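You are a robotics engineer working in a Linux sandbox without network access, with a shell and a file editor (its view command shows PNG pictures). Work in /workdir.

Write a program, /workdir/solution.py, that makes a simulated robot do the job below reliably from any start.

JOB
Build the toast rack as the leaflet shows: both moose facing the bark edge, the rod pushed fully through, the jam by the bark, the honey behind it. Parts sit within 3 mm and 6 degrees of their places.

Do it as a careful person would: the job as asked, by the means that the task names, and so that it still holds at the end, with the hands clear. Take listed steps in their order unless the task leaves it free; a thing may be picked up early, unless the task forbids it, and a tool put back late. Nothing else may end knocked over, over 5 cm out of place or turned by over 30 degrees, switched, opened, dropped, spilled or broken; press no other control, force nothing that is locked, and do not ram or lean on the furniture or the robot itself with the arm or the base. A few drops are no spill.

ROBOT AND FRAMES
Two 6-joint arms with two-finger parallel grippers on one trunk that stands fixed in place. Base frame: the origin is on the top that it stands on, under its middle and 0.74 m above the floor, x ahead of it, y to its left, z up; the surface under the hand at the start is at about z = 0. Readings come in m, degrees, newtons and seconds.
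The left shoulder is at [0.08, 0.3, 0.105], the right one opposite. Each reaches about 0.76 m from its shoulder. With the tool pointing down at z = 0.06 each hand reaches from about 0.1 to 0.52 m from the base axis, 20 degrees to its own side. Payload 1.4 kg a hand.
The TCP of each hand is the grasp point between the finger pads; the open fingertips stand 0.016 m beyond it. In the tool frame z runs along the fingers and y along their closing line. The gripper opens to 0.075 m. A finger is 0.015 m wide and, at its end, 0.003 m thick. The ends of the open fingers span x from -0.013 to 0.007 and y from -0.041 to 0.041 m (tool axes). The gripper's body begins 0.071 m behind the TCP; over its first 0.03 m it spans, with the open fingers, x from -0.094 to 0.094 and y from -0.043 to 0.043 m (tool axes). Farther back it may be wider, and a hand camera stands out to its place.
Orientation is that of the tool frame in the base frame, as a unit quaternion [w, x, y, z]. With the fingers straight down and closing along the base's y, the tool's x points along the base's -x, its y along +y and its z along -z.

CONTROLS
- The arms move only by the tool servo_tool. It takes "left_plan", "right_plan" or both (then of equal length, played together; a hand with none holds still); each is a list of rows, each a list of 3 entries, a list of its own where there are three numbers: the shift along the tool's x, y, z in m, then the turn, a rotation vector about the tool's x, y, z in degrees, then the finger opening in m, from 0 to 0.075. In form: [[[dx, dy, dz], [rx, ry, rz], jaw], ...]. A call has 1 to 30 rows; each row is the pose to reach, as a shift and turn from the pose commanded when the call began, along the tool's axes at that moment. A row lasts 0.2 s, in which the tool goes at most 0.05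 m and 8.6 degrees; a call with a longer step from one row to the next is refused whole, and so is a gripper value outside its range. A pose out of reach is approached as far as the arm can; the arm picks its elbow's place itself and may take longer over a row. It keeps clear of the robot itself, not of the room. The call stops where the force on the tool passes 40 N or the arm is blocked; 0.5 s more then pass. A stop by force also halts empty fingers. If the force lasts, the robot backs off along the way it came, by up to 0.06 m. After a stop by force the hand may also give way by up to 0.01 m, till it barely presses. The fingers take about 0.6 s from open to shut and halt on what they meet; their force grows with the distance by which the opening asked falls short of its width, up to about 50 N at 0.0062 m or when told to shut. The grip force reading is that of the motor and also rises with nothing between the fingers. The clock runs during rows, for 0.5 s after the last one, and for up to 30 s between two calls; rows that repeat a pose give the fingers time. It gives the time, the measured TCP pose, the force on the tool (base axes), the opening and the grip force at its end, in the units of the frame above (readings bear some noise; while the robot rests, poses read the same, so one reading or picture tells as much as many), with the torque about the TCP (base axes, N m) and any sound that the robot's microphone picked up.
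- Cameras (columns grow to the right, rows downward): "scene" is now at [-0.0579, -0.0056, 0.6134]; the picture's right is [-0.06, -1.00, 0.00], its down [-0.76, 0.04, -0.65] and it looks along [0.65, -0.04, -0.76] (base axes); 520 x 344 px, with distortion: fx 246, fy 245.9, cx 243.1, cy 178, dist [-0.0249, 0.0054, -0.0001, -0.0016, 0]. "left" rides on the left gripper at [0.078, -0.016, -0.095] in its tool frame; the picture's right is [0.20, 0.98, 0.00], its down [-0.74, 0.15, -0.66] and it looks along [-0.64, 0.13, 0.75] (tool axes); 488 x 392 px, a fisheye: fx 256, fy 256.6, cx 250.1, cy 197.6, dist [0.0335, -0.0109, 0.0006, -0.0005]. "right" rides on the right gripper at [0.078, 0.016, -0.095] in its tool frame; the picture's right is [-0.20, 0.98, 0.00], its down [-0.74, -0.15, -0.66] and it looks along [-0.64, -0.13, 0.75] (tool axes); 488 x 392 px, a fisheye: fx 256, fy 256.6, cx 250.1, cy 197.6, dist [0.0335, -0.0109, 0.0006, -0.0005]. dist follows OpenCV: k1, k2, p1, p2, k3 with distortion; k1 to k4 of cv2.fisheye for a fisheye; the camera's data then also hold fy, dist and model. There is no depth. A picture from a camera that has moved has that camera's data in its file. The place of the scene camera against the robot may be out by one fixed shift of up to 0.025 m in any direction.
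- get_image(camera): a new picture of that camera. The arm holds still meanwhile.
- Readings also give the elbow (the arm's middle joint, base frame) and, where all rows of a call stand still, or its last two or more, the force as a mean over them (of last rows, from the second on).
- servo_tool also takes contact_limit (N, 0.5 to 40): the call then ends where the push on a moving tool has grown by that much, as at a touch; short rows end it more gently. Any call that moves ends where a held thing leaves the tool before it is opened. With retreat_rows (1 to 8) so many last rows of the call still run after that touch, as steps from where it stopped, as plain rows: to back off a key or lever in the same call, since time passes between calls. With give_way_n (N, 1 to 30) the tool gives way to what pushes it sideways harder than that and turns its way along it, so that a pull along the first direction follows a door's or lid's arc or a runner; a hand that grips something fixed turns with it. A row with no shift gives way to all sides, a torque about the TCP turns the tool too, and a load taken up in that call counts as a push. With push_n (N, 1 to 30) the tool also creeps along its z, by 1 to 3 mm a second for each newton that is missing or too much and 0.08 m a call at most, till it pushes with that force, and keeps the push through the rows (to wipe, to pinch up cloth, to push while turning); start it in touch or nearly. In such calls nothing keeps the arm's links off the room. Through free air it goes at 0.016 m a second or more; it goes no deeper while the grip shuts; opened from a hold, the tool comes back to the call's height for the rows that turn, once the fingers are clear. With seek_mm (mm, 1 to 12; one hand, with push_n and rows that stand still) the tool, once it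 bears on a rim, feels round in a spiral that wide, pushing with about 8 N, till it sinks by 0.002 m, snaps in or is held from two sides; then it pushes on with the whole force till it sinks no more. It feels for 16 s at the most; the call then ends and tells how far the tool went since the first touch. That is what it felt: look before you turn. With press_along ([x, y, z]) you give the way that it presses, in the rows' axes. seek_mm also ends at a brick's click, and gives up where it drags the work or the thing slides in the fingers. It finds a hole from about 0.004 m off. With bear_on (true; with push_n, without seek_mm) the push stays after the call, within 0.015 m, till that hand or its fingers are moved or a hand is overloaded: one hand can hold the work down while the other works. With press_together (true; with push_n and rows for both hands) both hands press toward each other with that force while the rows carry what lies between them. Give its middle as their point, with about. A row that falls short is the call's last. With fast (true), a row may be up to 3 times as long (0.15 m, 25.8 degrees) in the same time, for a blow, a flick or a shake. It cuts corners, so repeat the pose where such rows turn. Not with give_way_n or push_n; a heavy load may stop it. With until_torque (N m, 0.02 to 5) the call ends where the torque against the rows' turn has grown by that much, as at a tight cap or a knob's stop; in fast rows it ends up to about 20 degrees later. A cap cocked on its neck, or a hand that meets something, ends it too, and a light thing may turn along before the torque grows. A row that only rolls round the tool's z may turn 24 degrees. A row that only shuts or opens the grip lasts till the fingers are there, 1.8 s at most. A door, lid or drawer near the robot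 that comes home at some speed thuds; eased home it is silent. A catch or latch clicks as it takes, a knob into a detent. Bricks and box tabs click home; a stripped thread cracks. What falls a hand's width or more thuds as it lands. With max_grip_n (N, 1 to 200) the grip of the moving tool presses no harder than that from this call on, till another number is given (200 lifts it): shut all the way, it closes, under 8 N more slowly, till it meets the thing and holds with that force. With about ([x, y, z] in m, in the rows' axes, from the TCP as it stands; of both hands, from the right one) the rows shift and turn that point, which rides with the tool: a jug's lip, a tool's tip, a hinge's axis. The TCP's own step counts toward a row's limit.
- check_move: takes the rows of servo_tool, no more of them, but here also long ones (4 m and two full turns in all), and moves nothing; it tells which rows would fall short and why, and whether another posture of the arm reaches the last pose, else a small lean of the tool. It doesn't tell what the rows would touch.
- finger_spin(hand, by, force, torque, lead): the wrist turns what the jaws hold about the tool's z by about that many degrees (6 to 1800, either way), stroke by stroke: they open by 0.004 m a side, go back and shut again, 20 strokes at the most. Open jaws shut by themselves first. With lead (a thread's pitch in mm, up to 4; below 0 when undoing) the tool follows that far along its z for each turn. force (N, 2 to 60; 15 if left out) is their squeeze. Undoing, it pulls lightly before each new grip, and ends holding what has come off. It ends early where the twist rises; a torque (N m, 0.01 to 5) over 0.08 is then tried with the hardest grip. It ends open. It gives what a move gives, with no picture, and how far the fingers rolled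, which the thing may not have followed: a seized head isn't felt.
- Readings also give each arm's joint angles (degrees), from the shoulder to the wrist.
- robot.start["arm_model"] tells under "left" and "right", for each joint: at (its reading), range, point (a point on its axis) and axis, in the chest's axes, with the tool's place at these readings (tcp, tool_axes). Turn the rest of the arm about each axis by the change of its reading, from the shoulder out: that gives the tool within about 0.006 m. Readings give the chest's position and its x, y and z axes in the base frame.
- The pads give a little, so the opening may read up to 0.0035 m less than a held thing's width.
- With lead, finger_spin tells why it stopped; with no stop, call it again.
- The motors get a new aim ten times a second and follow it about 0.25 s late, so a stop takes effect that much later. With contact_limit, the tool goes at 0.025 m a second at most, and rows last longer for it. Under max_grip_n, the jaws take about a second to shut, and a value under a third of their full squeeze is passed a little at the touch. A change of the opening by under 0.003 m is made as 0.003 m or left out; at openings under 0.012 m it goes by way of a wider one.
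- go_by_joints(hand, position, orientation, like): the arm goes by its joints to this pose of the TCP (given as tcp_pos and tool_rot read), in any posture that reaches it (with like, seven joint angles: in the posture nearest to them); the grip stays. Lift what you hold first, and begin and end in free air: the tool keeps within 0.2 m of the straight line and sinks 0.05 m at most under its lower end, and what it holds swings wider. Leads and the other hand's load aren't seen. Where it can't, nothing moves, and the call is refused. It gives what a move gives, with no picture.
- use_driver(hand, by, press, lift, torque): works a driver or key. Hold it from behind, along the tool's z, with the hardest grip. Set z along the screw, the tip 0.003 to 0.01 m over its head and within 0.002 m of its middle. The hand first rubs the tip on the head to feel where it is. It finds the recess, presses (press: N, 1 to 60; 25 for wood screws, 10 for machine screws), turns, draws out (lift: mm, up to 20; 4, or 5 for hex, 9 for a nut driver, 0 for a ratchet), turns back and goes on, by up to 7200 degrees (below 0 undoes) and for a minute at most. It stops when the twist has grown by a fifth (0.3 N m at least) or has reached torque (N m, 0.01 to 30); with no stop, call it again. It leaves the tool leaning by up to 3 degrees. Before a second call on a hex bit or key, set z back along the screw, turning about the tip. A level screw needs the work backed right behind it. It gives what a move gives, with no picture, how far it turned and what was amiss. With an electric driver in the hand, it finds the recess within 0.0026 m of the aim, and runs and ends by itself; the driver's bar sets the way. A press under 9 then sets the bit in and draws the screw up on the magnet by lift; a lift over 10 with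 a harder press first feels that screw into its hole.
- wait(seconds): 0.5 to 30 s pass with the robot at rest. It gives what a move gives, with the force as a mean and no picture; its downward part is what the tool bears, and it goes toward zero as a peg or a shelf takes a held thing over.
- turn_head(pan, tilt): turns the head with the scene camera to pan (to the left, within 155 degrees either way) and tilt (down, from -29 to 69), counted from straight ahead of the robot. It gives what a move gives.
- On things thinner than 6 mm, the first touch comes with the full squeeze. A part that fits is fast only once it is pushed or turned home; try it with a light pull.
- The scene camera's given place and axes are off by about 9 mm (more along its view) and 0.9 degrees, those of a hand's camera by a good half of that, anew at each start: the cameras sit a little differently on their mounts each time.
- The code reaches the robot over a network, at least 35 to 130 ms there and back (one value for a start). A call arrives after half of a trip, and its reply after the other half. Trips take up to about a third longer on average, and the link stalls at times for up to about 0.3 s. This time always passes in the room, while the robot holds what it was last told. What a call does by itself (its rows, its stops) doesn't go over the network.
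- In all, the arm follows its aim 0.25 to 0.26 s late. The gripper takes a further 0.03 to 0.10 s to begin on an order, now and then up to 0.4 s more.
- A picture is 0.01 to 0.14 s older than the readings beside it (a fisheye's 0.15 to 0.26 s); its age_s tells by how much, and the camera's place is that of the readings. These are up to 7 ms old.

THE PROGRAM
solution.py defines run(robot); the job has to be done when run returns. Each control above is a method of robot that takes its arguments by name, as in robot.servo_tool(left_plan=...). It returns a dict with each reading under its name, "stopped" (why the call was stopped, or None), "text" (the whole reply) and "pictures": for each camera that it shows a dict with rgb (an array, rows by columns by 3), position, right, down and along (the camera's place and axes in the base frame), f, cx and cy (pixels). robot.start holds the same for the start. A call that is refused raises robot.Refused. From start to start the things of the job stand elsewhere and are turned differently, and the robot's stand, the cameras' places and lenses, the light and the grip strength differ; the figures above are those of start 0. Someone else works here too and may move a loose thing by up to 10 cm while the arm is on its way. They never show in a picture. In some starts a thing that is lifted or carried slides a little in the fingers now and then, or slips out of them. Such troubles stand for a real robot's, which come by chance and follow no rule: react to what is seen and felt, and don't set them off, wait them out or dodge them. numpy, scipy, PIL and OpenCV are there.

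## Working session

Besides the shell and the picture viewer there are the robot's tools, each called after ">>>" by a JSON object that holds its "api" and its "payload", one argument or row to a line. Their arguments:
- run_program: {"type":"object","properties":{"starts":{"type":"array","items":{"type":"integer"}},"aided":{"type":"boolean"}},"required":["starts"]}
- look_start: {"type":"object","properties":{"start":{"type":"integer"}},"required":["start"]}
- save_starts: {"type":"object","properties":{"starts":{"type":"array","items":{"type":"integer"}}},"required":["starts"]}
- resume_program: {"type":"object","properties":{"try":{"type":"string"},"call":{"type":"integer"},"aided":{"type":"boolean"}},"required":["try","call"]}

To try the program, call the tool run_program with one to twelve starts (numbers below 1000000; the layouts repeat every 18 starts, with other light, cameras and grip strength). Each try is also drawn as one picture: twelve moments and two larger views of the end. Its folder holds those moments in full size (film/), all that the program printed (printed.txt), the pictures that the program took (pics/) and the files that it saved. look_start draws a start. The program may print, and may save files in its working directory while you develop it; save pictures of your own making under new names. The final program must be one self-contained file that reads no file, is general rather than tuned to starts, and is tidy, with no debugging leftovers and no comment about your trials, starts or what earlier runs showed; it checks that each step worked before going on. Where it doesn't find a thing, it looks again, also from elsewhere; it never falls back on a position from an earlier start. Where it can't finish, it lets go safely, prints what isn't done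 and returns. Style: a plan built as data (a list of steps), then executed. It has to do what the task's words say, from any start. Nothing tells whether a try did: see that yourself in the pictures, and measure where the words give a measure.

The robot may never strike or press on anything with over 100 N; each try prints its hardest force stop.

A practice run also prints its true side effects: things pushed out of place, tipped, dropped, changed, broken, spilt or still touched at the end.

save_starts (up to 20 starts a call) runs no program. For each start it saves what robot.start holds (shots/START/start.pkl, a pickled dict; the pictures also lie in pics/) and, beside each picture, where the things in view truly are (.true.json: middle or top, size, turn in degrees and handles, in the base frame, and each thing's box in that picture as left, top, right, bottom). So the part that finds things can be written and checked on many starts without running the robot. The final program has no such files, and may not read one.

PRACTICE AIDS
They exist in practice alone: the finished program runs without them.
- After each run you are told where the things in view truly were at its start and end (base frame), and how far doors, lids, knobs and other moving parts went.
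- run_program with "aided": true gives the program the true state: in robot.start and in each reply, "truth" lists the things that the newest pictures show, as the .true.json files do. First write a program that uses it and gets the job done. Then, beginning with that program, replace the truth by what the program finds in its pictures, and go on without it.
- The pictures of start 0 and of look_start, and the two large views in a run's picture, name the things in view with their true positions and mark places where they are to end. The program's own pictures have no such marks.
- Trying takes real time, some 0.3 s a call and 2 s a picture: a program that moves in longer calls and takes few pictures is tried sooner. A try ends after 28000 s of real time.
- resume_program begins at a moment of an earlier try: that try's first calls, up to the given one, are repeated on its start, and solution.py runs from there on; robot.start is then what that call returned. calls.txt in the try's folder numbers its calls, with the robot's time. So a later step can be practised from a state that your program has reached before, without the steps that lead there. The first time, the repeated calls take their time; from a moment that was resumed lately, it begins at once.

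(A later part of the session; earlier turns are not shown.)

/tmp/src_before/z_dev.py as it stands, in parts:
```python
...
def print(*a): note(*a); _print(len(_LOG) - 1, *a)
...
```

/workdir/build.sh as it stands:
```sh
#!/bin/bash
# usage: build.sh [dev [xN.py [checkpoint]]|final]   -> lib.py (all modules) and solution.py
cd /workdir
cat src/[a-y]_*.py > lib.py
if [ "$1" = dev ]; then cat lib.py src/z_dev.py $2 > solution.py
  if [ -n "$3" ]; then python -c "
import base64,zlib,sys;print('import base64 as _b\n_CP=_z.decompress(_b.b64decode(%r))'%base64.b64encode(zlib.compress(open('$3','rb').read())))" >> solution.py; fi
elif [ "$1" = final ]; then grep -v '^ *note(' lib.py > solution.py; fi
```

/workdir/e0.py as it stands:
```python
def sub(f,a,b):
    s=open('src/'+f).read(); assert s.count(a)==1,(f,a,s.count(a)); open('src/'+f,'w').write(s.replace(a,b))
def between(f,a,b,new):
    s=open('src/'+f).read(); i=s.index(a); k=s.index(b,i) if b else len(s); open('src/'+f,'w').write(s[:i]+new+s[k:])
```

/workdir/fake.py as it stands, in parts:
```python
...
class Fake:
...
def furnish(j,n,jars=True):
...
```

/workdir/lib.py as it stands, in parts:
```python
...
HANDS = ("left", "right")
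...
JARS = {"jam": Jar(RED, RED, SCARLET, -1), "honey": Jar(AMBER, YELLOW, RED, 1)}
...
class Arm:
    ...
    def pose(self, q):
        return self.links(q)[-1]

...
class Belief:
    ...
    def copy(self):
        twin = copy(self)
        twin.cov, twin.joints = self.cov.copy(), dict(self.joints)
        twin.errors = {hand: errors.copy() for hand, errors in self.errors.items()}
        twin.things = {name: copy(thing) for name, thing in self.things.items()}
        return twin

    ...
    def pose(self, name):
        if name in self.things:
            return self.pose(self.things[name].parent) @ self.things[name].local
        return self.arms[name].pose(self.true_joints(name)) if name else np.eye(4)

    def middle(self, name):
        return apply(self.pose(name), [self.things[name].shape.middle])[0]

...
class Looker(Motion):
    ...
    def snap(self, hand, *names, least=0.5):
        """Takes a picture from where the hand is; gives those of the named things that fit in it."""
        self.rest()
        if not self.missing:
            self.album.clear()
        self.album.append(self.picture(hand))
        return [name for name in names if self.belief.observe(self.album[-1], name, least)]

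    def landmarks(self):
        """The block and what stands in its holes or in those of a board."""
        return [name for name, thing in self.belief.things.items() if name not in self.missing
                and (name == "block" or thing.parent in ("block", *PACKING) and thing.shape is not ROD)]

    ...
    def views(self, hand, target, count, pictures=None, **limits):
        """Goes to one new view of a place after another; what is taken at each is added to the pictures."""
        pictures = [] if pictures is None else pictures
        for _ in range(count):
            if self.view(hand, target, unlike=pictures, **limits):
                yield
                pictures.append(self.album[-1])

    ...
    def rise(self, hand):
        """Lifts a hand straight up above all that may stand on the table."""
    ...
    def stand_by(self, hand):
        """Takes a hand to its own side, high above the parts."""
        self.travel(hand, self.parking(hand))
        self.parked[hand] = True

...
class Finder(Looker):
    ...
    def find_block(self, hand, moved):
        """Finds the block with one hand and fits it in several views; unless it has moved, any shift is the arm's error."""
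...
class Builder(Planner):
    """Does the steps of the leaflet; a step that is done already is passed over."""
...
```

```bash
cd /workdir && cat src/f_move.py; ls runs/040_start118; sed -n 1,60p fake.py; cat t42.py | head -40
```

```text
# ---------------------------------------------------------------- moving

def hand_balls(hand, gap):
    """Centres and radii of balls that stand for a hand; the fingers are points on their surface."""
    elbow, knee, tip, pad, heel, far = FINGER
    lines = [[FINGER_ROOT[1], elbow, knee, tip, (-9, 2.6, 15), (-26, 7.4, -12), (-50, 24.5, -53), FINGER_ROOT[3]],
             [FINGER_ROOT[0], (7, 1, -12), pad, heel, far, FINGER_ROOT[2]],
             [(-1, 2.6, 15), (-4, 7.4, -12), (-12, 24.5, -53)], [(-15, 7.4, -12), (-31, 24.5, -53)]]
    finger = np.concatenate([[tip, pad, heel]] + [along(line, 7.0, closed=False)[0] for line in lines]) + (0, gap / 2, 0)
    balls = [(*point * (1, side, 1), 0) for point in finger for side in (1, -1)]
    balls += [(x, y, -85, 19) for x in (-7, -31, -55, -79) for y in (-36, -12, 12, 36)]
    balls += [(-44, 0, z, 32) for z in (-120, -145, -170)]
    side = 1 if hand == "right" else -1
    balls += [(96, 19 * side, -116, 25)] + [(x, 0.15 * (x + 44) * side, -127, 9) for x in (0, 20, 40, 60)]
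    return np.array(balls)


def arm_balls(arm, joints):
    """Balls for the forearm and wrist, and balls for the upper arm and its foot."""
    links = arm.links(joints)
    foot, shoulder, elbow, wrist, knuckle = (link[..., :3, 3] for link in links[:5])

    def chain(a, b, count, radius):
        centres = np.moveaxis(np.linspace(a, b, count), 0, -2)
        return np.concatenate([centres, np.full(centres.shape[:-1] + (1,), radius)], -1)
    return (np.concatenate([chain(elbow, wrist, 8, 38), chain(wrist, knuckle, 3, 42)], -2),
            np.concatenate([chain(foot, shoulder, 4, 48), chain(shoulder, elbow, 8, 38)], -2))


def other_hand(hand):
    return HANDS[1 - HANDS.index(hand)]


def coarse(balls):
    """All true balls and the fingertips, but only some of the other points."""
    radii = balls[..., 3].reshape(-1, balls.shape[-2])[0]
    return balls[..., (radii > 0) | (np.arange(len(radii)) % 9 == 0) | (np.arange(len(radii)) < 2), :]


def gap_between(balls, others):
    lengths = norm(balls[..., :, None, :3] - others[..., None, :, :3], axis=-1)
    return (lengths - balls[..., :, None, 3] - others[..., None, :, 3]).min((-1, -2))


class Motion:
    """Moves the hands to true poses, around what is believed to stand on the table."""

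    HEAD_POST = np.array([(0, 0, 10, 70)] + [(-20 - z / 15, 0, z, 45) for z in range(0, 600, 40)])

    def __init__(self, robot):
        self.robot = robot
        self.arms = {hand: Arm(robot.start, hand) for hand in HANDS}
        self.belief = Belief(self.arms)
        self.asked = {hand: OPEN for hand in HANDS}
        self.held = {hand: None for hand in HANDS}
        self.parked = {hand: False for hand in HANDS}
        self.gap, self.mount, self.last_seen, self.stroke = {}, {}, {}, []
        self.missing, self.fence = {"block", *PACKING, *JARS}, None
        self.rng = np.random.default_rng(0)
        self.read(robot.start)
        for hand in HANDS:
            self.mount[hand] = inv(self.arms[hand].pose(self.belief.joints[hand])) @ camera_pose(robot.start["pictures"][hand])
            self.belief.put(hand + " camera", hand, self.mount[hand], spread((3.5, 3.5, 6), 0.4))

    @property
    def floor(self):
        """The height that the hands stay above while the places of some things are not known."""
        heights = [170 if name not in PARTS else PARTS[name].corners[:, 2].max() + 50 if PARTS[name] in LINE_UP else 90 for name in self.missing]
        return max(heights, default=0.0)

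    def lose(self, name):
        self.missing.add(name)
        self.last_seen[name] = self.belief.middle(name)
        self.belief.forget(name)

    def read(self, reply):
        self.reply, self.joints, self.moved = reply, {}, True
        for hand in HANDS:
            pose = frame(Rotation.from_quat(np.roll(reply[hand + "_tool_rot"], -1)).as_matrix(),
                         np.array(reply[hand + "_tcp_pos"]) * 1000)
            self.joints[hand], self.gap[hand] = self.arms[hand].joints(pose), reply[hand + "_finger_gap"] * 1000
        self.present()
        for hand, name in self.held.items():
            if name and self.gap[hand] < 2.5:
                self.held[hand] = None
                if self.belief.things[name].parent == hand:
                    self.lose(name)
                raise Trouble(f"the {name} slipped out of the {hand} hand")

    def present(self):
        """Brings the belief back to the newest readings."""
        for hand in HANDS:
            self.belief.note_joints(hand, self.joints[hand])

    def picture(self, hand):
        data = self.robot.get_image(camera=hand)["pictures"][hand]
        self.joints[hand] = self.arms[hand].joints(camera_pose(data) @ inv(self.mount[hand]))
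        self.present()
        return Picture(data, hand, self.joints, self.gap)

    def leeway(self, hand, joints):
        """Degrees that the motors have left at true joint angles."""
        return self.arms[hand].leeway(joints - self.belief.joint_error(hand, joints))

    def short_of_fence(self, points):
        """How far points are inside a fence that leans back like the leaflet, comes nearer where other work stands, and runs along the wall."""
        if self.fence is None:
            return np.inf
        x = self.fence[0] - np.clip(self.fence[1] - points[..., 1] - 340, 0, 120)
        return np.minimum((x + points[..., 2] * 0.6 - points[..., 0]) * 0.85, self.fence[1] + 600 - points[..., 1])

    def distances(self, hand, joints, gap=None, but=(), stances=None, floor=0.0, berth=10.0):
        """How far arm, hand and load are at each of the joint angles: from things, floor, fence, the other arm's stances, and itself."""
        arm, held, other = self.arms[hand], self.held[hand], other_hand(hand)
        local = hand_balls(hand, self.gap[hand] if gap is None else gap)
        if held and held not in but:
            load = self.belief.things[held]
            local = np.r_[local, np.insert(apply(load.local, load.shape.cloud), 3, 0, 1)]
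        centres = apply(arm.pose(joints), local[:, :3])
        tool = np.concatenate([centres, np.broadcast_to(local[:, 3:], centres.shape[:-1] + (1,))], -1)
        fore, upper = arm_balls(arm, joints)
        balls = np.concatenate([tool, fore], -2)
        heights = balls[..., 2] - balls[..., 3]
        room = heights.copy()
        for _, shape, back in self.belief.solids(but=[held, *but]):
            points = apply(back, balls[..., :3])
            near = (np.abs(points - shape.middle) - np.ptp(shape.corners, axis=0) / 2).max(-1) < balls[..., 3] + 30
            room[near] = np.minimum(room[near], shape.distance(points[near]) - balls[near, 3])
        fixed = np.r_[self.HEAD_POST, [(*self.arms[other].base[:2], z, 60) for z in (35, 95)]]
        theirs = coarse(hand_balls(other, self.gap[other]))
        for stance in [self.belief.true_joints(other), *self.stroke] if stances is None else stances:
            placed = np.c_[apply(self.arms[other].pose(stance), theirs[:, :3]), theirs[:, 3]]
            fixed = np.concatenate([placed, *arm_balls(self.arms[other], stance), fixed])
        return np.minimum([room.min(-1), heights.min(-1) - floor, (self.short_of_fence(balls) - balls[..., 3]).min(-1),
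                           gap_between(coarse(balls), fixed) - berth, gap_between(coarse(tool), upper) - 5], 30.0)

    def clearance(self, *arguments, **options):
        return self.distances(*arguments, **options).min(0)

    def travelled(self, hand, joints):
        """Millimetres that the hand sweeps from each of the joint angles to the next."""
        return norm(np.diff(apply(self.arms[hand].pose(joints), [(0, 0, 60), (100, 0, -120), (-90, 0, -90)]), axis=0), axis=-1).max(-1)

    def route(self, hand, goal, berth):
        """Joint angles from here to the goal that keep clear of everything, and the berth more of the other arm; or None."""
        arm, ends = self.arms[hand], np.array([self.belief.true_joints(hand), goal])
        places, rooms = arm.pose(ends)[:, :3, 3], self.distances(hand, ends, floor=self.floor, berth=berth)

        def clear(joints):
            away = norm(arm.pose(joints)[:, None, :3, 3] - places, axis=-1)
            needed = np.minimum((rooms[:, None] + 0.25 * away).min(-1), 16) - 1.5
            return (self.distances(hand, joints, floor=self.floor, berth=berth) >= needed).all(0)

        def leg(a, b):
            return np.linspace(a, b, int(self.travelled(hand, np.linspace(a, b, 5)).sum() / 9) + 2)

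        if clear(leg(*ends)).all():
            return leg(*ends)
        for width in (1.0, 1.5, 2.0):
            nodes = [ends[0] + (ends[1] - ends[0]) * self.rng.random((150, 1))
                     + width * self.rng.normal((0, -10, -3, -12, 0, 0), (8, 9, 10, 14, 12, 15), (150, 6))]
            for pose in arm.pose(ends):
                sideways = self.rng.normal(0, 45, (50, 3)) + (0, 0, 45)
                sideways -= np.outer(sideways @ pose[:3, 1], pose[:3, 1])
                nodes.append(arm.joints(frame(origin=sideways) @ pose @ turn("y", self.rng.normal(0, 10 * width, 50))))
            nodes = np.concatenate(nodes)
            nodes = nodes[self.leeway(hand, nodes) > 2]
            nodes = np.r_[ends, nodes[clear(nodes)]]
            costs = norm((nodes[:, None] - nodes) * (1.5, 1.5, 1.2, 0.8, 0.6, 0.4), axis=-1) ** 1.3 + 25
            legs = {}
            while len(legs) < 120:
                _, before = dijkstra(costs, indices=1, return_predecessors=True)
                order = [0]
                while order[-1] > 1 or len(order) == 1:
                    order.append(before[order[-1]])
                if order[-1] < 0:
                    break
                for pair in zip(order, order[1:]):
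                    if pair not in legs:
                        legs[pair] = leg(*nodes[list(pair)])
                        if not clear(legs[pair]).all():
                            costs[pair] = costs[pair[::-1]] = np.inf
                            break
                else:
                    return np.concatenate([ends[:1]] + [legs[pair][1:] for pair in zip(order, order[1:])])
        return None

    def follow(self, hand, joints, **options):
        """Plays true joint angles, one to a row; tells whether all of them were played."""
        arm, self.parked[hand] = self.arms[hand], False
        read = joints - self.belief.joint_error(hand, joints - self.belief.joint_error(hand, joints))
        poses, last = arm.pose(read), arm.pose(self.joints[hand])
        for first in range(0, len(poses), 30):
            twists = to_twist(inv(last) @ poses[first:first + 30])
            rows = [[list(twist[:3] / 1000), list(np.degrees(twist[3:])), self.asked[hand] / 1000] for twist in twists]
            self.read(self.robot.servo_tool(**{hand + "_plan": rows}, **options))
            last = poses[first:first + 30][-1]
            if self.reply["stopped"] or any("out of reach" in key for key in self.reply):
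                return False
        return True

    def paced(self, hand, joints, speeds):
        """Spreads rows along a path for the given speeds in millimetres a second, easing in and out."""
        lengths = self.travelled(hand, joints)
        turns = np.degrees(norm(to_twist(inv(self.arms[hand].pose(joints[:-1])) @ self.arms[hand].pose(joints[1:]))[:, 3:], axis=1))
        clock = np.r_[0, np.cumsum(np.maximum(lengths / (0.2 * speeds), turns / 7) + 1e-6)]
        count = int(clock[-1]) + 1
        ticks = np.r_[0.4, np.arange(1, count), count - 0.3, count] * clock[-1] / count
        return np.stack([np.interp(ticks, clock, column) for column in joints.T], -1)

    def slide(self, hand, *goals, speed=60.0, **options):
        """Goes straight from pose to pose; tells whether it got there without a stop."""
        arm, poses = self.arms[hand], [self.belief.pose(hand)]
        for goal in goals:
            start, twist = poses[-1], to_twist(inv(poses[-1]) @ goal)
            poses += list(start @ from_twist(np.linspace(0, 1, int(norm(twist / spread(8, 4))) + 2)[1:, None] * twist))
        joints = arm.joints(np.array(poses))
        if self.leeway(hand, joints[-1]) < -10:
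            raise NoWay(f"the {hand} arm cannot reach that far")
        played = self.follow(hand, self.paced(hand, joints, speed), **options)
        if not played and not self.reply["stopped"] and norm((self.belief.pose(hand) - poses[-1])[:3, 3]) > 12:
            raise NoWay(f"the {hand} arm fell short")
        return played

    def travel(self, hand, goal, gap=None):
        """Goes to a pose by a clear route, slowly where things are near; the fingers narrow before it or widen after it."""
        target = self.arms[hand].joints(goal)
        if gap is not None and gap < self.asked[hand]:
            self.set_gap(hand, gap)
        for berth in (60, 20, 90) if self.leeway(hand, target) > 0 else ():
            joints = self.route(hand, target, berth)
            if joints is None:
                continue
            speeds = np.clip(self.clearance(hand, joints[1:]) * 7, 50, 150 if self.held[hand] else 210)
            if self.follow(hand, self.paced(hand, joints, speeds)):
                if gap is not None and gap > self.asked[hand]:
                    self.set_gap(hand, gap)
                return
            if self.reply["stopped"]:
                raise Trouble(f"the {hand} hand met something on its way")
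        raise NoWay(f"the {hand} hand found no clear way")

    def seek(self, hand, way, width):
        """Presses along a direction and feels round until what is held sinks in."""
        still = [[[0, 0, 0], [0, 0, 0], self.asked[hand] / 1000]] * 2
        press_along = list(way @ self.belief.pose(hand)[:3, :3])
        self.read(self.robot.servo_tool(**{hand + "_plan": still}, push_n=6, seek_mm=width, press_along=press_along))

    def set_gap(self, hand, gap, **options):
        self.asked[hand] = gap
        self.read(self.robot.servo_tool(**{hand + "_plan": [[[0, 0, 0], [0, 0, 0], gap / 1000]] * 2}, **options))

calls.txt
cp_step0_47.pkl
cp_step10_390.pkl
cp_step11_415.pkl
cp_step12_468.pkl
cp_step13_481.pkl
cp_step14_483.pkl
cp_step1_98.pkl
cp_step2_130.pkl
cp_step3_151.pkl
cp_step4_180.pkl
cp_step5_209.pkl
cp_step6_241.pkl
cp_step7_269.pkl
cp_step8_335.pkl
cp_step9_374.pkl
film
film.png
log.pkl
pics
printed.txt
solution.py
"""kinematic stand-in for planning tests"""
import pickle,sys,time,numpy as np, lib
from lib import *
from feas import truth
np.set_printoptions(precision=1,suppress=True,linewidth=200)
class Fake:
    class Refused(Exception): pass
    def __init__(s,n):
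        s.start=pickle.load(open(f'shots/{n}/start.pkl','rb')); s.r=dict(s.start); s.rows=0; s.calls=0; s.pics=0
        s.P={h:frame(Rotation.from_quat(np.roll(s.r[h+'_tool_rot'],-1)).as_matrix(),np.array(s.r[h+'_tcp_pos'])*1000) for h in HANDS}
        s.K={h:inv(s.P[h])@camera_pose(s.start['pictures'][h]) for h in HANDS}; s.width=lambda h:0.006
    def servo_tool(s,**k):
        s.calls+=1
        for h in HANDS:
            rows=k.get(h+'_plan')
            if rows:
                assert len(rows)<=30; M=[np.eye(4)]+[from_twist(np.r_[np.array(r[0])*1000,np.radians(r[1])]) for r in rows]
                d=to_twist(inv(np.array(M[:-1]))@np.array(M[1:])); assert norm(d[:,:3],axis=1).max()<50 and np.degrees(norm(d[:,3:],axis=1)).max()<8.6,d
                s.P[h]=s.P[h]@M[-1]; s.r[h+'_tcp_pos']=s.P[h][:3,3]/1000; s.r[h+'_tool_rot']=np.roll(Rotation.from_matrix(s.P[h][:3,:3]).as_quat(),1); s.r[h+'_finger_gap']=max(rows[-1][2],s.width(h)); s.rows+=len(rows)
        return dict(s.r)
    def wait(s,seconds): s.calls+=1; return dict(s.r)
    def get_image(s,camera):
        s.pics+=1; C=s.P[camera]@s.K[camera]; return {'pictures':{camera:dict(s.start['pictures'][camera],position=C[:3,3]/1000,right=C[:3,0],down=C[:3,1],along=C[:3,2])}}
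def furnish(j,n,jars=True):
    T={t['name']:t for t in truth(n)}; b=j.belief; sg=spread(.1,.1)
    P=lambda n,z:shift(*np.array(T[n]['centre'][:2])*1000,z)@turn('z',T[n]['yaw']+90)
    b.put('block',None,P('slotted maple block',34),sg,BLOCK)
    for name,t in (('moose board','moose parts board'),('fir board','fir parts board')):
        b.put(name,None,P(t,0),sg,BOARD)
        for part,(shape,local) in PACKING[name].items(): b.put(part,name,local,sg,shape)
    t=T.get('leaflet'); b.put('leaflet',None,P('leaflet',0)@shift(-96.5) if t else shift(508,b.pose('block')[1,3]-35),sg,LEAFLET)
    for name in JARS if jars else ():
        t=T.get(f'mini {name} jar')
        if t: b.put(name,None,shift(*np.array(t['centre'])*1000)@turn('z',t['yaw']+90)@turn('x',t['tilt']),sg,JARS[name])
    return T
from lib import *
from show import load
import glob,pickle
np.set_printoptions(precision=1,suppress=True,linewidth=200)
D=load('036_start88'); st=D['log'][0][2]; arm=Arm(st,'left')
def pair(hand,arm,P,gap):
    q=arm.joints(P); b=hand_balls(hand,gap); c=coarse(np.c_[apply(P,b[:,:3]),b[:,3]]); _,u=arm_balls(arm,q)
    d=norm(c[:,None,:3]-u[None,:,:3],axis=-1)-c[:,None,3]-u[None,:,3]; i,k=np.unravel_index(d.argmin(),d.shape); return d.min(),coarse(b)[i],c[i],k,u[k]
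for e in D['ev']:
    if e['kind']=='fit' and e['pic']==376 and e['name']=='honey':
        P=e['poses']['left']; print(pair('left',arm,P,68)); print(pair('left',arm,P@shift(22,-7,23),68))
out=[]
for f in sorted(glob.glob('runs/03[36]_*/log.pkl')+glob.glob('runs/02[5-9]_*/log.pkl')):
    D=pickle.load(open(f,'rb')); st=D['log'][0][2]
    if 'arm_model' not in st: continue
    arms={h:Arm(st,h) for h in HANDS}; best={}
    seen=set()
    for e in D['ev']:
        if e['kind']=='fit' and e['pic'] not in seen:
            seen.add(e['pic']); h=e['hand']; r=pair(h,arms[h],e['poses'][h],e['gap'][h])
            if r[0]<16: out.append((round(r[0],1),f[5:17],e['pic'],h,e['name'],r[1],r[3]))
for o in sorted(out,key=lambda o:o[0])[:30]: print(*o)
```

```bash
cd /workdir && ./build.sh && cat > t45.py <<'E'
from fake import *
from multiprocessing import Pool
def one(a):
    n,target=a; out=[]
    for hand in HANDS:
        j=Builder(Fake(n)); furnish(j,n,jars=False); j.missing=set(JARS); j.fence=j.belief.pose('leaflet')[:2,3]+(60,0)
        for h in HANDS: j.rise(h); j.stand_by(h)
        j.belief.observe=lambda *a,**k:0
        got=0; t=time.time()
        for rep in range(3):
            pictures=[]
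            for _ in j.views(hand,np.array(target,float),3,pictures,distance=(200,380)): j.snap(hand)
            got+=len(pictures)
        out.append(got)
    return n,target,out
if __name__=='__main__':
    jobs=[(10,(x,y,25)) for x in (130,157,190,230) for y in (100,200,266,330,400)]
    with Pool(8) as p:
        for r in p.imap(one,jobs): print(r)
E
nproc; time python t45.py
```

```text
2
(10, (130, 100, 25), [9, 9])
(10, (130, 200, 25), [8, 9])
(10, (130, 266, 25), [0, 9])
(10, (130, 330, 25), [0, 9])
(10, (130, 400, 25), [9, 0])
(10, (157, 100, 25), [9, 9])
(10, (157, 200, 25), [9, 9])
(10, (157, 266, 25), [2, 9])
(10, (157, 330, 25), [1, 9])
(10, (157, 400, 25), [9, 0])
(10, (190, 100, 25), [9, 9])
(10, (190, 200, 25), [9, 9])
(10, (190, 266, 25), [9, 9])
(10, (190, 330, 25), [9, 9])
(10, (190, 400, 25), [9, 0])
(10, (230, 100, 25), [9, 9])
(10, (230, 200, 25), [9, 9])
(10, (230, 266, 25), [9, 9])
(10, (230, 330, 25), [9, 9])
(10, (230, 400, 25), [9, 0])
real	0m20.566s
user	0m38.915s
sys	0m0.997s
```

```bash
cd /workdir && grep -n "free_hand\|close_views" src/*.py && cat src/i_grips.py && sed -n 1,36p src/h_hold.py
```

```text
src/g_look.py:81:    def close_views(self, target, count, **limits):
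src/g_look.py:83:        hand, pictures = self.free_hand(target), []
src/g_look.py:88:    def free_hand(self, point):
src/g_look.py:169:                    self.find_block(self.free_hand(self.belief.middle(name)), moved=True)
src/g_look.py:180:        hand, witnesses = self.free_hand(target), [child for child in children if name == "block" and child not in self.missing]
src/g_look.py:245:            hand, pictures = self.free_hand(centre), []
src/g_look.py:285:            pictures = self.album if place is None else self.close_views(place, 2, distance=(250, 420))
src/g_look.py:297:        pictures = self.close_views(near, 3, distance=(200, 380))
src/z_dev.py:44:    cv = j.close_views; pictures = cv(near, 3, distance=(200, 380)); j.close_views = lambda *a, **k: pictures
src/z_dev.py:45:    e = dict(kind='loose', n=len(_LOG) - 1, name=name, near=near, pics=[(p.n, p.hand, p.joints, p.gaps) for p in pictures]); del j.close_views; e['state'] = _state(j); _EV.append(e)
src/z_dev.py:46:    j.close_views = lambda *a, **k: pictures
src/z_dev.py:48:    finally: del j.close_views


# ---------------------------------------------------------------- choosing grips

# Tool poses in a thing's frame, how well each is liked, the thing's width between the fingers, their opening as they come,
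# and how far they may sink onto what is below.
Grips = namedtuple("Grips", "poses likes width gap sink", defaults=(0.0,))

# The turns that leave a thing as it looks, the grips that set it into its place, and others that can pick it up.
Kind = namedtuple("Kind", "turns usual spare")


def edge_grips(x, z, across, width, liking):
    """Grips across two edges of a panel that lies or leans, with the fingertips just past its far face."""
    face, side, lean = combinations((90, -90), (0, 180), range(-45, 61, 10))
    tips = turn("y", lean) @ shift(1, 0, -14)
    tips = shift(z=THICKNESS / 2 + 1.5 - apply(tips, FINGER)[..., 2].max(1)) @ tips
    poses = shift(x, 0, z) @ turn("x", face) @ turn("z", across * np.sign(face) + side) @ tips
    return Grips(poses, liking * (1 - np.abs(lean - 15) / 80) * (1 - z / 150), width, min(width + 16, OPEN - 2), 5.5)


def opposed_edges(shape):
    """Lines across a panel at whose ends the pads bear squarely: middle, direction, length, and how safe the hold is."""
    rim, lines = along(shape.polygon, 1.0)[0], []
    for angle in range(0, 180, 10):
        axes = turn("z", angle)[:2, :2]
        u, v = (rim @ axes).T
        for offset in np.arange(v.min() + 5, v.max() - 5, 2.0):
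            core, pad = u[np.abs(v - offset) < 2.5], u[np.abs(v - offset) < 9]
            slant = max(pad.max() - core.max(), core.min() - pad.min())
            middle = axes @ ((pad.max() + pad.min()) / 2, offset)
            if slant < 2.5 and np.ptp(pad) < 62:
                inward = np.clip(-shape.section.distance(*middle) / 4, 0.05, 1)
                lines.append((*middle, angle - 90, np.ptp(pad), inward * (1 - slant / 4 - abs(np.sin(np.radians(2 * angle))) / 4)))
    kept = []
    for line in sorted(lines, key=lambda line: -line[4]):
        if all(norm(np.subtract(line, other)[:3] / (9, 9, 15)) > 1 for other in kept):
            kept.append(line)
    return kept


def panel_kind(shape):
    top = shape.corners[:, 2].max()
    if shape is MOOSE:
        turns, sides, spots = [0], (0, 180), [(0, 49), (-18, 56), (-22, 67)]
    else:
        turns, sides, spots = [0, 180], (0,), [(0, z) for z in np.arange(46, top - 7, 6)]
    x, z, side, tilt = combinations(spots, sides, range(-20, 75, 5))
    poses = shift(x, 0, z) @ turn("z", side) @ turn("y", -tilt) @ DOWN
    usual = Grips(poses, 1 - np.abs(tilt - 25) / 250 - (z + np.abs(x)) / 400, THICKNESS, 32.0)
    x, z, side, tilt = combinations(range(-33, 34, 11), (-6, 7, 16, *range(49 if shape is MOOSE else 29, 100, 10)), sides, range(0, 360, 20))
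    poses = shift(x, 0, z) @ turn("z", side) @ turn("y", -tilt) @ DOWN @ shift(z=-8)
    inside, behind = shape.section.distance(*apply(poses, [(0, 0, 8), (0, 0, -16)]).T[::2])
    keep = (inside < -4.5) & (behind > 0)
    faces = Grips(poses[keep], 1 - z[keep] / 150, THICKNESS, 32.0)
    edges = [edge_grips(*line) for line in opposed_edges(shape)]
    return Kind(turn("z", turns), usual, [faces, faces._replace(likes=faces.likes / 2, gap=18.0), *edges])


def rod_grips(spots, leans, *sizes):
    z, depth, side, lean = combinations(spots, (0, 180), leans)
    poses = shift(z=z) @ turn("y", 90 - lean) @ turn("z", side) @ shift(z=depth - 16)
    return Grips(poses, 1 - np.abs(lean - 15) / 200 - np.abs(depth - 10) / 15 - np.abs(z - 70) / 200 * (z > 0), *sizes)


def jar_grips(heights, tilts, gap, liking=1.0):
    height, tilt = combinations(heights, tilts)
    likes = 1 - np.abs((tilt + 90) % 180 - 90) / 200 - np.abs(height) / 100
    return Grips(shift(z=height) @ turn("y", tilt) @ DOWN, likes * liking, 42.6, gap)


AROUND = turn("z", np.arange(0, 360, 10.0))
KINDS = {shape: panel_kind(shape) for shape in (MOOSE, SMALL_FIR, MEDIUM_FIR, TALL_FIR)}
KINDS[ROD] = Kind(AROUND, rod_grips([(-11, 10), (-11, 5)], range(0, 45, 5), 18.0, 44.0),
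                  [rod_grips([(z, 4) for z in (45, 75, 105, 135)], range(-30, 31, 15), 7.6, gap, 4.0) for gap in (30.0, 20.0, 15.0)])
END_GRIPS = Grips(turn("x", 90) @ turn("z", [0, 180]) @ shift(z=-6), np.full(2, 0.2), JAR_HEIGHT, 66.0)
KINDS |= {jar: Kind(AROUND, jar_grips((20, 12, 4), range(-60, 61, 15), 68.6),
                    [jar_grips((-18, -10), range(105, 256, 15), 68.6), jar_grips((-14, 0, 14), range(0, 360, 15), 54.0, 0.3), END_GRIPS])
          for jar in JARS.values()}


def best_of(merits):
    return np.unravel_index(merits.argmax(), merits.shape)


class Planner(Handler):
    """Finds grips that take a thing to its goal: at once, by way of a free seat, or from hand to hand."""

    def rate(self, name, poses, grips, gap):
        """The margins at all of a thing's poses, for each hand, each turn of the thing that looks the same, and each grip."""
        turns = KINDS[PARTS[name]].turns
        around = (turns[:, None] @ grips.poses).reshape(-1, 4, 4)
        margins = [np.min([self.margins(hand, name, pose, around, gap, grips.sink) for pose in poses], 0) for hand in HANDS]
        return np.reshape(margins, (len(HANDS), len(turns), -1))

    def free_seats(self, name):
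        """Where a thing can wait for another grip: a panel in an empty seat, a jar on the table between the arms."""
        shape, but = PARTS[name], [*self.held.values(), name]
        if name in JARS:
            seats = [Place(None, shift(x, y, JAR_HEIGHT / 2)) for x in (150, 200) for y in (-40, 20, 80)]
            return [seat for seat in seats if self.belief.distance(apply(shift(z=9) @ seat.local, shape.cloud), but).min() > 8]
        seats = [Place(board, seat @ turn("z", flip)) for board in PACKING for seat in SEATS for flip in (0, 180)[:1 + (shape is MOOSE)]]
        return [seat for seat in seats if self.belief.distance(apply(self.pose_at(seat), shape.cloud), [*PACKING, *self.held.values()]).min() > 5]

    def prospects(self, name, goals, taking):
        """The places to go to first, and for each of them, each hand, turn and usual grip, how well that leads to the goals."""
        usual = KINDS[PARTS[name]].usual
        places, worth = goals[:1], [self.rate(name, [*map(self.pose_at, goals)], usual, leaving_gap(usual.width))]
        if (taking * worth[0].max(1)).max() < 0.3 and name != "rod":
            places += self.free_seats(name)
            seats = [self.rate(name, [self.pose_at(seat)], usual, usual.gap) for seat in places[1:]]
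            for _ in range(2):
                onward = np.max(worth, (0, 2))
                worth[1:] = [0.3 * margins * (margins.max(1) * onward).max() for margins in seats]
        return places, np.array(worth) * usual.likes

    def usual_grip(self, name, choice, places, worth):
        """The usual grip of a choice of hand, turn and number, with the best place for it."""
        (hand, first, number), (turns, usual, _) = choice, KINDS[PARTS[name]]
        which, last = best_of(worth[:, hand, :, number])
        place = Place(places[which].parent, places[which].local @ turns[last] @ inv(turns[first]))
        return Grip(HANDS[hand], turns[first] @ usual.poses[number], usual.width, usual.gap, place)

    def choose_grip(self, name, goals):
        """The best grip to pick a thing up with, and its merit; one without a place is only good for passing the thing on."""
        (turns, usual, spare), here = KINDS[PARTS[name]], [self.belief.pose(name)]
        taking = self.rate(name, here, usual, usual.gap)
        places, worth = self.prospects(name, goals, taking.max(1))
        merits = taking * worth.max((0, 2))[:, None]
        best = merits.max(), self.usual_grip(name, best_of(merits), places, worth)
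        if best[0] < 0.02:
            onward = 0.01 + 0.02 * worth.max((0, 2, 3))[::-1, None, None]
            for grips in (usual, *spare):
                merits = self.rate(name, here, grips, grips.gap) * grips.likes * onward
                hand, first, number = best_of(merits)
                grip = Grip(HANDS[hand], turns[first] @ grips.poses[number], grips.width, grips.gap)
                best = max(best, (merits.max(), grip), key=lambda entry: entry[0])
        return best

    def choose_handover(self, name, goals):
        """A pose for the hand that holds a thing and a grip for the other, a usual one if there is room for it; or None."""
        turns, usual, spare = KINDS[PARTS[name]]
        taker = 1 - HANDS.index(self.holder(name))
        places, worth = self.prospects(name, goals, np.eye(2)[taker, :, None])
        for grips, merits in ((usual, worth[:, taker].max((0, 1))), (spare[0], spare[0].likes), (usual, usual.likes)):
            around = (turns[:, None] @ grips.poses).reshape(-1, 4, 4)
            found = self.meeting(name, around, np.tile(merits, len(turns)), grips.width, grips.gap)
            if found:
                grip = Grip(HANDS[taker], around[found[1]], grips.width, grips.gap)
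                if merits is not grips.likes:
                    grip = self.usual_grip(name, (taker, *divmod(found[1], len(merits))), places, worth)
                return found[0], grip
        return None

    def meeting(self, name, grips, merits, width, gap):
        """A pose for the hand that holds a thing at which the other reaches one of the grips, and that grip's number."""
        giver, local = self.holder(name), self.belief.things[name].local
        taker = other_hand(giver)
        mine, theirs = hand_balls(giver, leaving_gap(self.gap[giver]))[::2], hand_balls(taker, gap)[::2]
        own = (PARTS[name].distance(apply(grips, theirs[:, :3])) - theirs[:, 3]).min(1)
        theirs = np.r_[theirs, hand_balls(taker, width)[1::2]]
        apart = np.array([gap_between(mine, np.c_[apply(local @ grip, theirs[:, :3]), theirs[:, 3]]) for grip in grips])
        merits = merits * np.clip((apart - 15) / 15, 0, 1) * (own > 2)
        if merits.max() <= 0:
            return None
        poses = frame(Rotation.random(30000, self.rng).as_matrix(), self.rng.uniform((220, -200, 150), (420, 200, 330), (30000, 3)))
        poses = poses[self.leeway(giver, self.arms[giver].joints(poses @ inv(local))) > 8].repeat(20, 0)
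        numbers = self.rng.choice(len(grips), len(poses), p=merits ** 2 / (merits ** 2).sum())
        tools = {giver: poses @ inv(local), taker: poses @ grips[numbers]}
        ends = {hand: [self.arms[hand].joints(tools[hand] @ shift(z=-back)) for back in (0, 50)] for hand in HANDS}
        leeway = np.min([self.leeway(hand, joints) for hand in HANDS for joints in ends[hand]], 0)
        scores = np.minimum(leeway, 20) / 20 * merits[numbers] / merits.max() - poses[:, 2, 3] / 1000
        for k in [k for k in np.argsort(-scores)[:300] if leeway[k] > 6]:
            giving, taking = (np.array([joints[k] for joints in ends[hand]]) for hand in (giver, taker))
            if self.clearance(giver, giving).min() > 20 and self.clearance(taker, taking, gap, [name], giving[:1]).min() > 5:
                return tools[giver][k], numbers[k]
        return None

    def fetch(self, name, goals, grip=None):
        """Gets a thing into a hand with a grip that suits its goals, and gives that grip."""
        for hand in HANDS:
            if self.held[hand] not in (None, name):
                self.put_down(hand)
                self.find_parts()
        for _ in range(8):
            hand = self.holder(name)
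            if not hand:
                merit, grip = (1, grip) if grip else self.choose_grip(name, goals)
                note("take", name, merit, grip.hand, grip.pose[:3, 3], grip.pose[:3, 2], grip.width, grip.place and grip.place.parent)
                if merit <= 0:
                    self.lose(name)
                    raise Trouble(f"no grip picks the {name} up")
                self.take(name, grip)
            elif not self.grip.place:
                if self.misgrips:
                    self.check_hold(hand)
                handover = self.choose_handover(name, goals)
                note("pass", handover and (handover[0][:3, 3], handover[1].pose[:3, 3], handover[1].pose[:3, 2], handover[1].place and handover[1].place.parent))
                if handover:
                    self.hand_over(name, *handover)
                else:
                    self.put_down(hand)
            elif self.grip.place.parent in PACKING:
                self.insert(hand, self.grip.place)
            elif not self.grip.place.parent:
                self.put_down(hand, self.grip.place)
            else:
                return self.grip
            self.find_parts()
            grip = None
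        raise Trouble(f"the {name} did not come into a fitting grip")


# ---------------------------------------------------------------- taking and leaving

UP = np.array([0.0, 0.0, 1.0])
LIFT, SEATED = 22.0, 7.0

# How far a push may have shifted the block or a board.
JOLT = spread((1, 1, 0), (0, 0, 0.4))

# The tries at a slot or well: whether a tab leads with one corner, and how far across its slot it is moved.
TRIES = [(False, 0), (False, 0), (True, 0), (True, 0), (True, 0.9), (True, -0.9), (False, 0), (True, 1.8), (True, -1.8)]

# How a tab that has one corner in its slot is brought upright: the corner's depth, its way past the slot's end, and the tilt.
UPRIGHTING = [(4.5, 3, 10), (8.5, 3, 10), (10, 2.5, 5), (12, 1.5, 0), (TAB_DEPTH + 2, 0, 0)]

# A hand's pose in a thing's frame, the thing's width, the opening of the coming fingers, and the place that the grip leads to.
Grip = namedtuple("Grip", "hand pose width gap place", defaults=(None,))


def leaving_gap(width):
    return width + 7


def between_pads(gap):
    """Points that the shutting fingers pass."""
    return np.array([(x, y, z) for x, z in ((2, 13), (-6, 9), (4, 0), (-16, 0), (-8, -15), (-30, -15)) for y in np.arange(-gap / 2, gap / 2 + 1, 4)])


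class Handler(Finder):
    """Takes things up, passes them from hand to hand, sets them into their places and lets them go."""

    def __init__(self, robot):
        super().__init__(robot)
        self.grip, self.misgrips = None, deque(maxlen=6)
```

```bash
cd /workdir && python - <<'E'
from e0 import *
sub('g_look.py','''    def close_views(self, target, count, **limits):
        """Pictures of a place from several sides, each tied to the block and the panels that it shows."""
        hand, pictures = self.free_hand(target), []
        for _ in self.views(hand, target, count, pictures, **limits):
            self.snap(hand, *self.landmarks(), least=0.75)
        return pictures

    def free_hand(self, point):
        return min(HANDS, key=lambda hand: (bool(self.held[hand]), norm(self.arms[hand].base - point)))
''','''    def hands_for(self, point):
        """The hands in the order in which they suit a look at a point: a free one first, then the nearer one."""
        return sorted(HANDS, key=lambda hand: (bool(self.held[hand]), norm(self.arms[hand].base - point)))

    def any_views(self, target, count, pictures, **limits):
        """Views of a place by one hand, and by the other if that one finds too few; gives the hand at each."""
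        for hand in self.hands_for(target):
            for _ in self.views(hand, target, count - len(pictures), pictures, **limits):
                yield hand

    def close_views(self, target, count, **limits):
        """Pictures of a place from several sides, each tied to the block and the panels that it shows."""
        pictures = []
        for hand in self.any_views(target, count, pictures, **limits):
            self.snap(hand, *self.landmarks(), least=0.75)
        return pictures
''')
sub('g_look.py','self.find_block(self.free_hand(self.belief.middle(name)), moved=True)','self.find_block(self.hands_for(self.belief.middle(name))[0], moved=True)')
sub('g_look.py','''        hand, witnesses = self.free_hand(target), [child for child in children if name == "block" and child not in self.missing]
        for _ in self.views(hand, target, 3):''','''        witnesses = [child for child in children if name == "block" and child not in self.missing]
        for hand in self.any_views(target, 3, []):''')
sub('g_look.py','''            hand, pictures = self.free_hand(centre), []
            for _ in self.views(hand, centre, 3, pictures, distance''','''            pictures = []
            for hand in self.any_views(centre, 3, pictures, distance''')
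E
./build.sh; grep -n free_hand lib.py; ls runs/039_start121/pics/*.png | sed 's/.*\///' | tr '\n' ' '; sed -n 300,400p runs/039_start121/calls.txt | tr '\n' ';'
```

```text
000_left.png 000_right.png 000_scene.png 006_left.png 009_left.png 013_right.png 016_right.png 021_left.png 025_left.png 029_left.png 032_left.png 036_left.png 041_right.png 045_right.png 050_right.png 054_right.png 057_right.png 062_left.png 066_left.png 070_left.png 075_right.png 079_right.png 083_right.png 088_left.png 092_left.png 095_left.png 099_left.png 103_left.png 106_left.png 111_left.png 114_left.png 121_left.png 124_left.png 127_left.png 133_left.png 139_right.png 142_right.png 148_right.png 151_right.png 154_right.png 157_right.png 161_right.png 167_right.png 171_left.png 174_left.png 179_right.png 182_right.png 185_right.png 191_right.png 195_left.png 201_right.png 204_right.png 210_right.png 213_right.png 216_right.png 219_right.png 222_right.png 228_right.png 232_right.png 235_right.png 241_right.png 244_right.png 247_right.png 250_right.png 256_right.png 260_right.png 263_right.png 269_right.png 272_right.png 275_right.png 278_right.png 282_right.png 287_right.png 291_right.png 294_right.png 300_right.png 304_left.png 309_right.png 312_right.png 315_right.png 318_right.png 321_right.png 327_right.png 332_left.png 335_left.png 341_left.png 344_left.png 347_left.png 350_left.png 353_left.png 358_left.png 364_right.png 367_right.png 372_right.png 375_right.png 380_right.png 385_right.png 388_right.png 393_right.png 397_left.png 401_left.png 404_left.png 407_left.png 411_right.png 414_left.png 418_left.png 421_left.png 429_left.png 432_left.png 435_left.png 439_left.png 442_left.png 446_right.png 450_left.png 453_left.png 456_left.png 459_left.png 464_right.png 467_right.png 470_right.png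 473_right.png 477_right.png 481_right.png 484_right.png 491_right.png 494_right.png 499_left.png 502_left.png 505_left.png 511_left.png 515_left.png 520_left.png 524_left.png 527_left.png 533_left.png 536_left.png 541_left.png 545_left.png 548_left.png 552_right.png 555_right.png 300 495.7 s get_image;301 497.5 s servo_tool;302 498.6 s wait;303 498.6 s get_image;304 500.0 s servo_tool;305 501.1 s wait;306 501.2 s get_image;307 502.5 s servo_tool;308 503.6 s wait;309 503.7 s get_image;310 505.0 s servo_tool;311 506.1 s wait;312 506.2 s get_image;313 509.1 s servo_tool;314 510.4 s servo_tool;315 513.3 s servo_tool;316 514.4 s wait;317 514.5 s get_image;318 519.4 s servo_tool;319 522.8 s servo_tool;320 524.1 s servo_tool;321 525.2 s wait;322 525.4 s get_image;323 528.9 s servo_tool;324 530.0 s wait;325 530.1 s get_image;326 531.8 s servo_tool;327 533.8 s servo_tool;328 538.5 s servo_tool;329 539.6 s wait;330 539.7 s get_image;331 541.3 s servo_tool;332 542.4 s wait;333 542.5 s get_image;334 545.4 s servo_tool;335 546.6 s servo_tool;336 549.2 s servo_tool;337 550.3 s wait;338 550.4 s get_image;339 556.1 s servo_tool;340 557.3 s servo_tool;341 558.4 s wait;342 558.5 s get_image;343 560.8 s servo_tool;344 561.9 s wait;345 562.0 s get_image;346 563.2 s servo_tool;347 565.2 s servo_tool;348 568.7 s servo_tool;349 569.8 s wait;350 569.9 s get_image;351 571.5 s servo_tool;352 575.6 s servo_tool;353 576.7 s wait;354 576.8 s get_image;355 579.8 s servo_tool;356 581.0 s wait;357 581.1 s get_image;358 583.1 s servo_tool;359 584.2 s wait;360 584.3 s get_image;361 585.7 s servo_tool;362 586.8 s wait;363 586.9 s get_image;364 593.1 s servo_tool;365 595.5 s servo_tool;366 596.6 s wait;367 596.7 s get_image;368 602.7 s servo_tool;369 603.8 s wait;370 603.9 s get_image;371 609.4 s servo_tool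;372 610.5 s wait;373 610.6 s get_image;374 613.0 s servo_tool;375 614.1 s wait;376 614.2 s get_image;377 618.1 s servo_tool;378 620.5 s servo_tool;379 622.1 s servo_tool;380 623.4 s servo_tool;381 626.7 s servo_tool;382 629.8 s servo_tool;383 630.9 s wait;384 631.0 s get_image;385 633.9 s servo_tool;386 635.0 s wait;387 635.1 s get_image;388 639.0 s servo_tool;389 640.0 s wait;390 640.1 s get_image;391 644.4 s servo_tool;392 645.5 s wait;393 645.6 s get_image;394 648.1 s servo_tool;395 649.2 s wait;396 649.3 s get_image;397 652.8 s servo_tool;398 656.3 s servo_tool;399 657.4 s wait;400 657.5 s get_image;
```

```bash
cd /workdir && python - <<'E'
import cv2,numpy as np
names=['327_right','332_left','335_left','341_left','344_left','347_left','350_left','353_left','358_left','364_right','367_right','372_right']
names=['315_right','321_right','327_right','332_left','335_left','341_left','344_left','347_left','350_left','353_left','358_left','364_right']
ims=[]
for n in names:
    im=cv2.imread(f'runs/039_start121/pics/{n}.png'); im=(255*(im/255.)**0.7).astype(np.uint8)[::-1,::-1].copy(); cv2.putText(im,n,(5,22),0,0.7,(0,255,255),2); ims.append(im)
cv2.imwrite('v/a.png',np.vstack([np.hstack(ims[k:k+4]) for k in (0,4,8)]))
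E
sed -n 268,300p runs/039_start121/calls.txt | tr '\n' ';'
```

```text
268 446.4 s servo_tool;269 447.5 s wait;270 447.6 s get_image;271 449.4 s servo_tool;272 450.6 s wait;273 450.6 s get_image;274 452.1 s servo_tool;275 453.2 s wait;276 453.3 s get_image;277 454.7 s servo_tool;278 455.8 s wait;279 455.9 s get_image;280 457.3 s servo_tool;281 458.4 s wait;282 458.5 s get_image;283 461.5 s servo_tool;284 462.7 s servo_tool;285 465.5 s servo_tool;286 466.6 s wait;287 466.7 s get_image;288 470.9 s servo_tool;289 475.5 s servo_tool;290 476.6 s servo_tool;291 477.7 s wait;292 477.8 s get_image;293 481.9 s servo_tool;294 483.0 s wait;295 483.1 s get_image;296 484.4 s servo_tool;297 486.4 s servo_tool;298 494.5 s servo_tool;299 495.6 s wait;300 495.7 s get_image;
```

View /workdir/v/a.png

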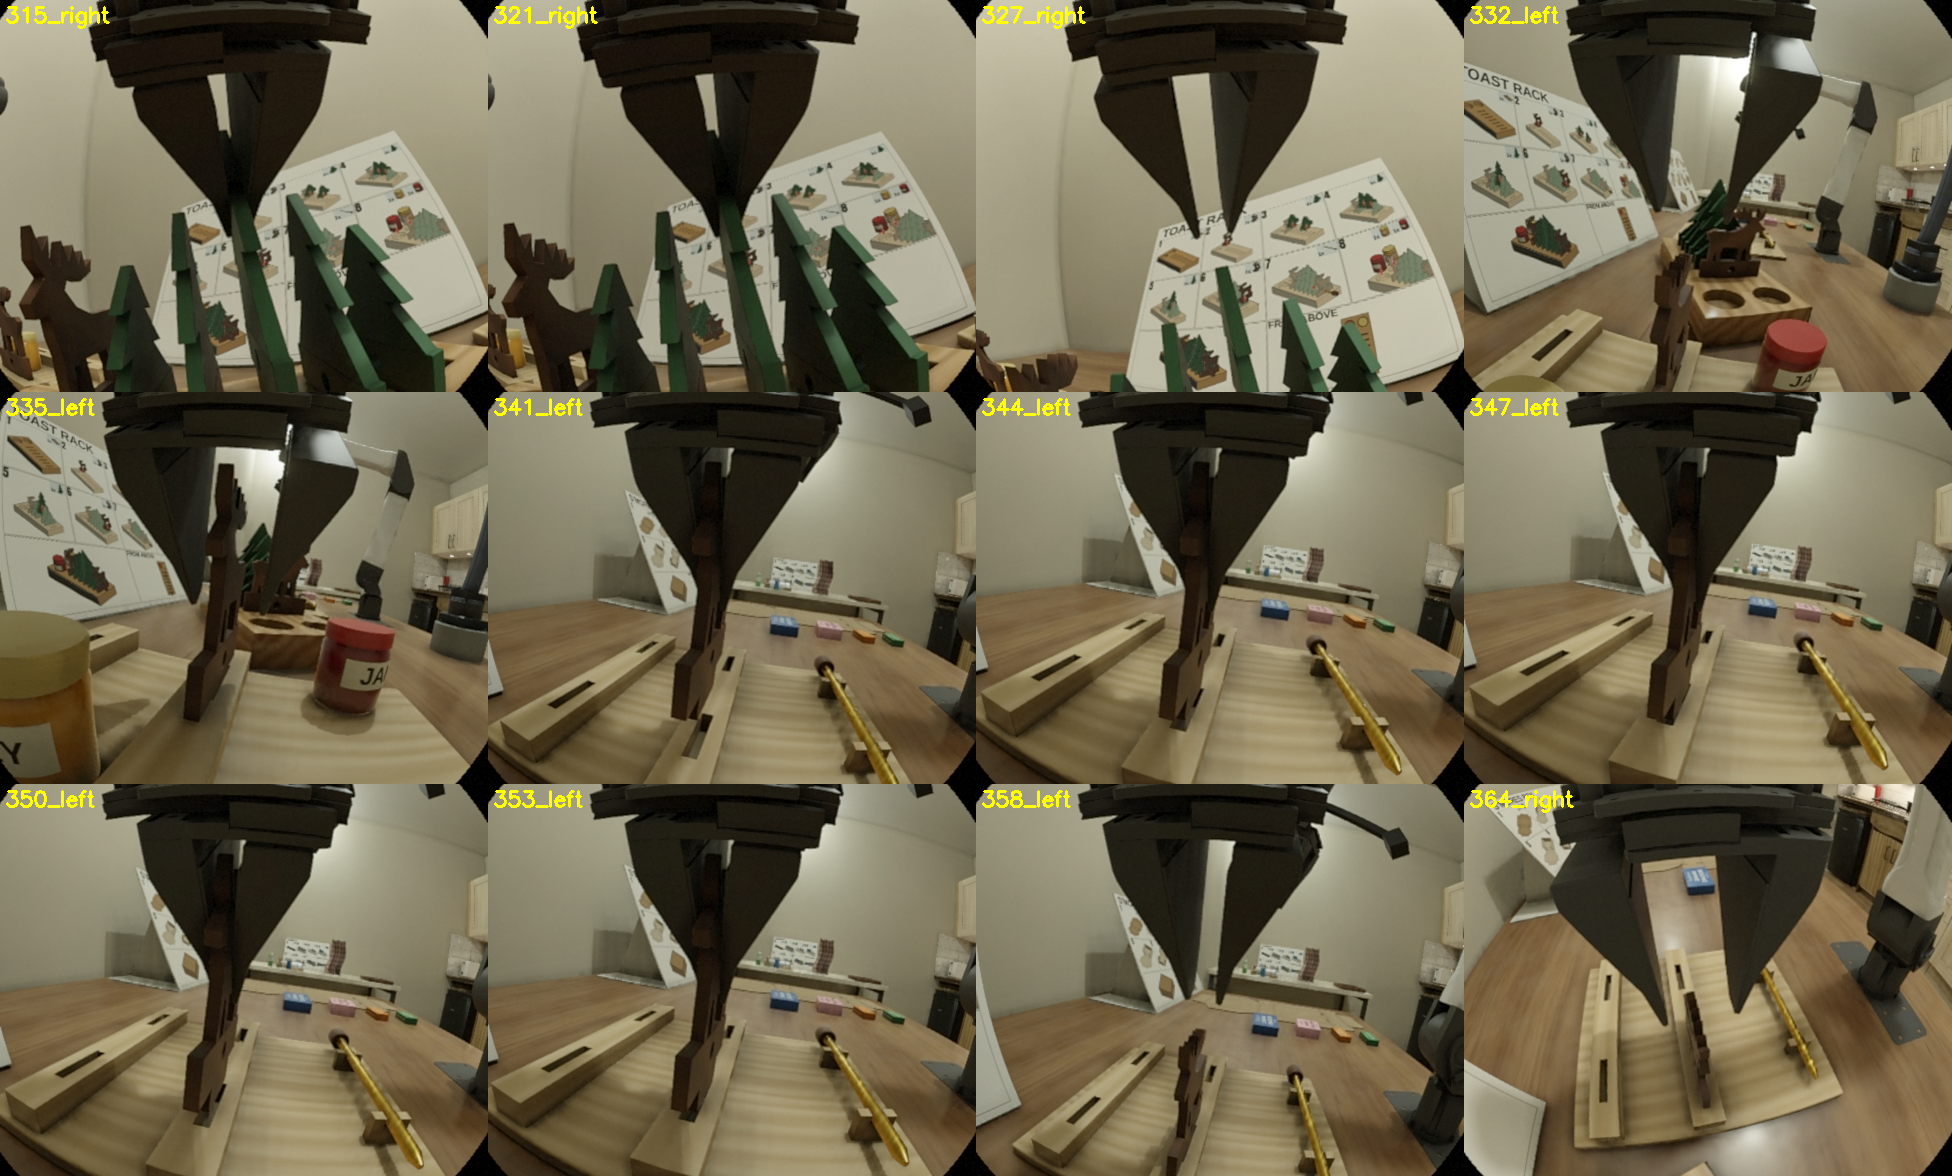

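```bash
cd /workdir && python - <<'E'
import cv2,numpy as np
names=['393_right','397_left','401_left','404_left','407_left','411_right','414_left','418_left','421_left','446_right','459_left','464_right']
ims=[]
for n in names:
    im=cv2.imread(f'runs/039_start121/pics/{n}.png'); im=(255*(im/255.)**0.7).astype(np.uint8)[::-1,::-1].copy(); cv2.putText(im,n,(5,22),0,0.7,(0,255,255),2); ims.append(im)
cv2.imwrite('v/a.png',np.vstack([np.hstack(ims[k:k+4]) for k in (0,4,8)]))
E
```

```text
(no output)
```

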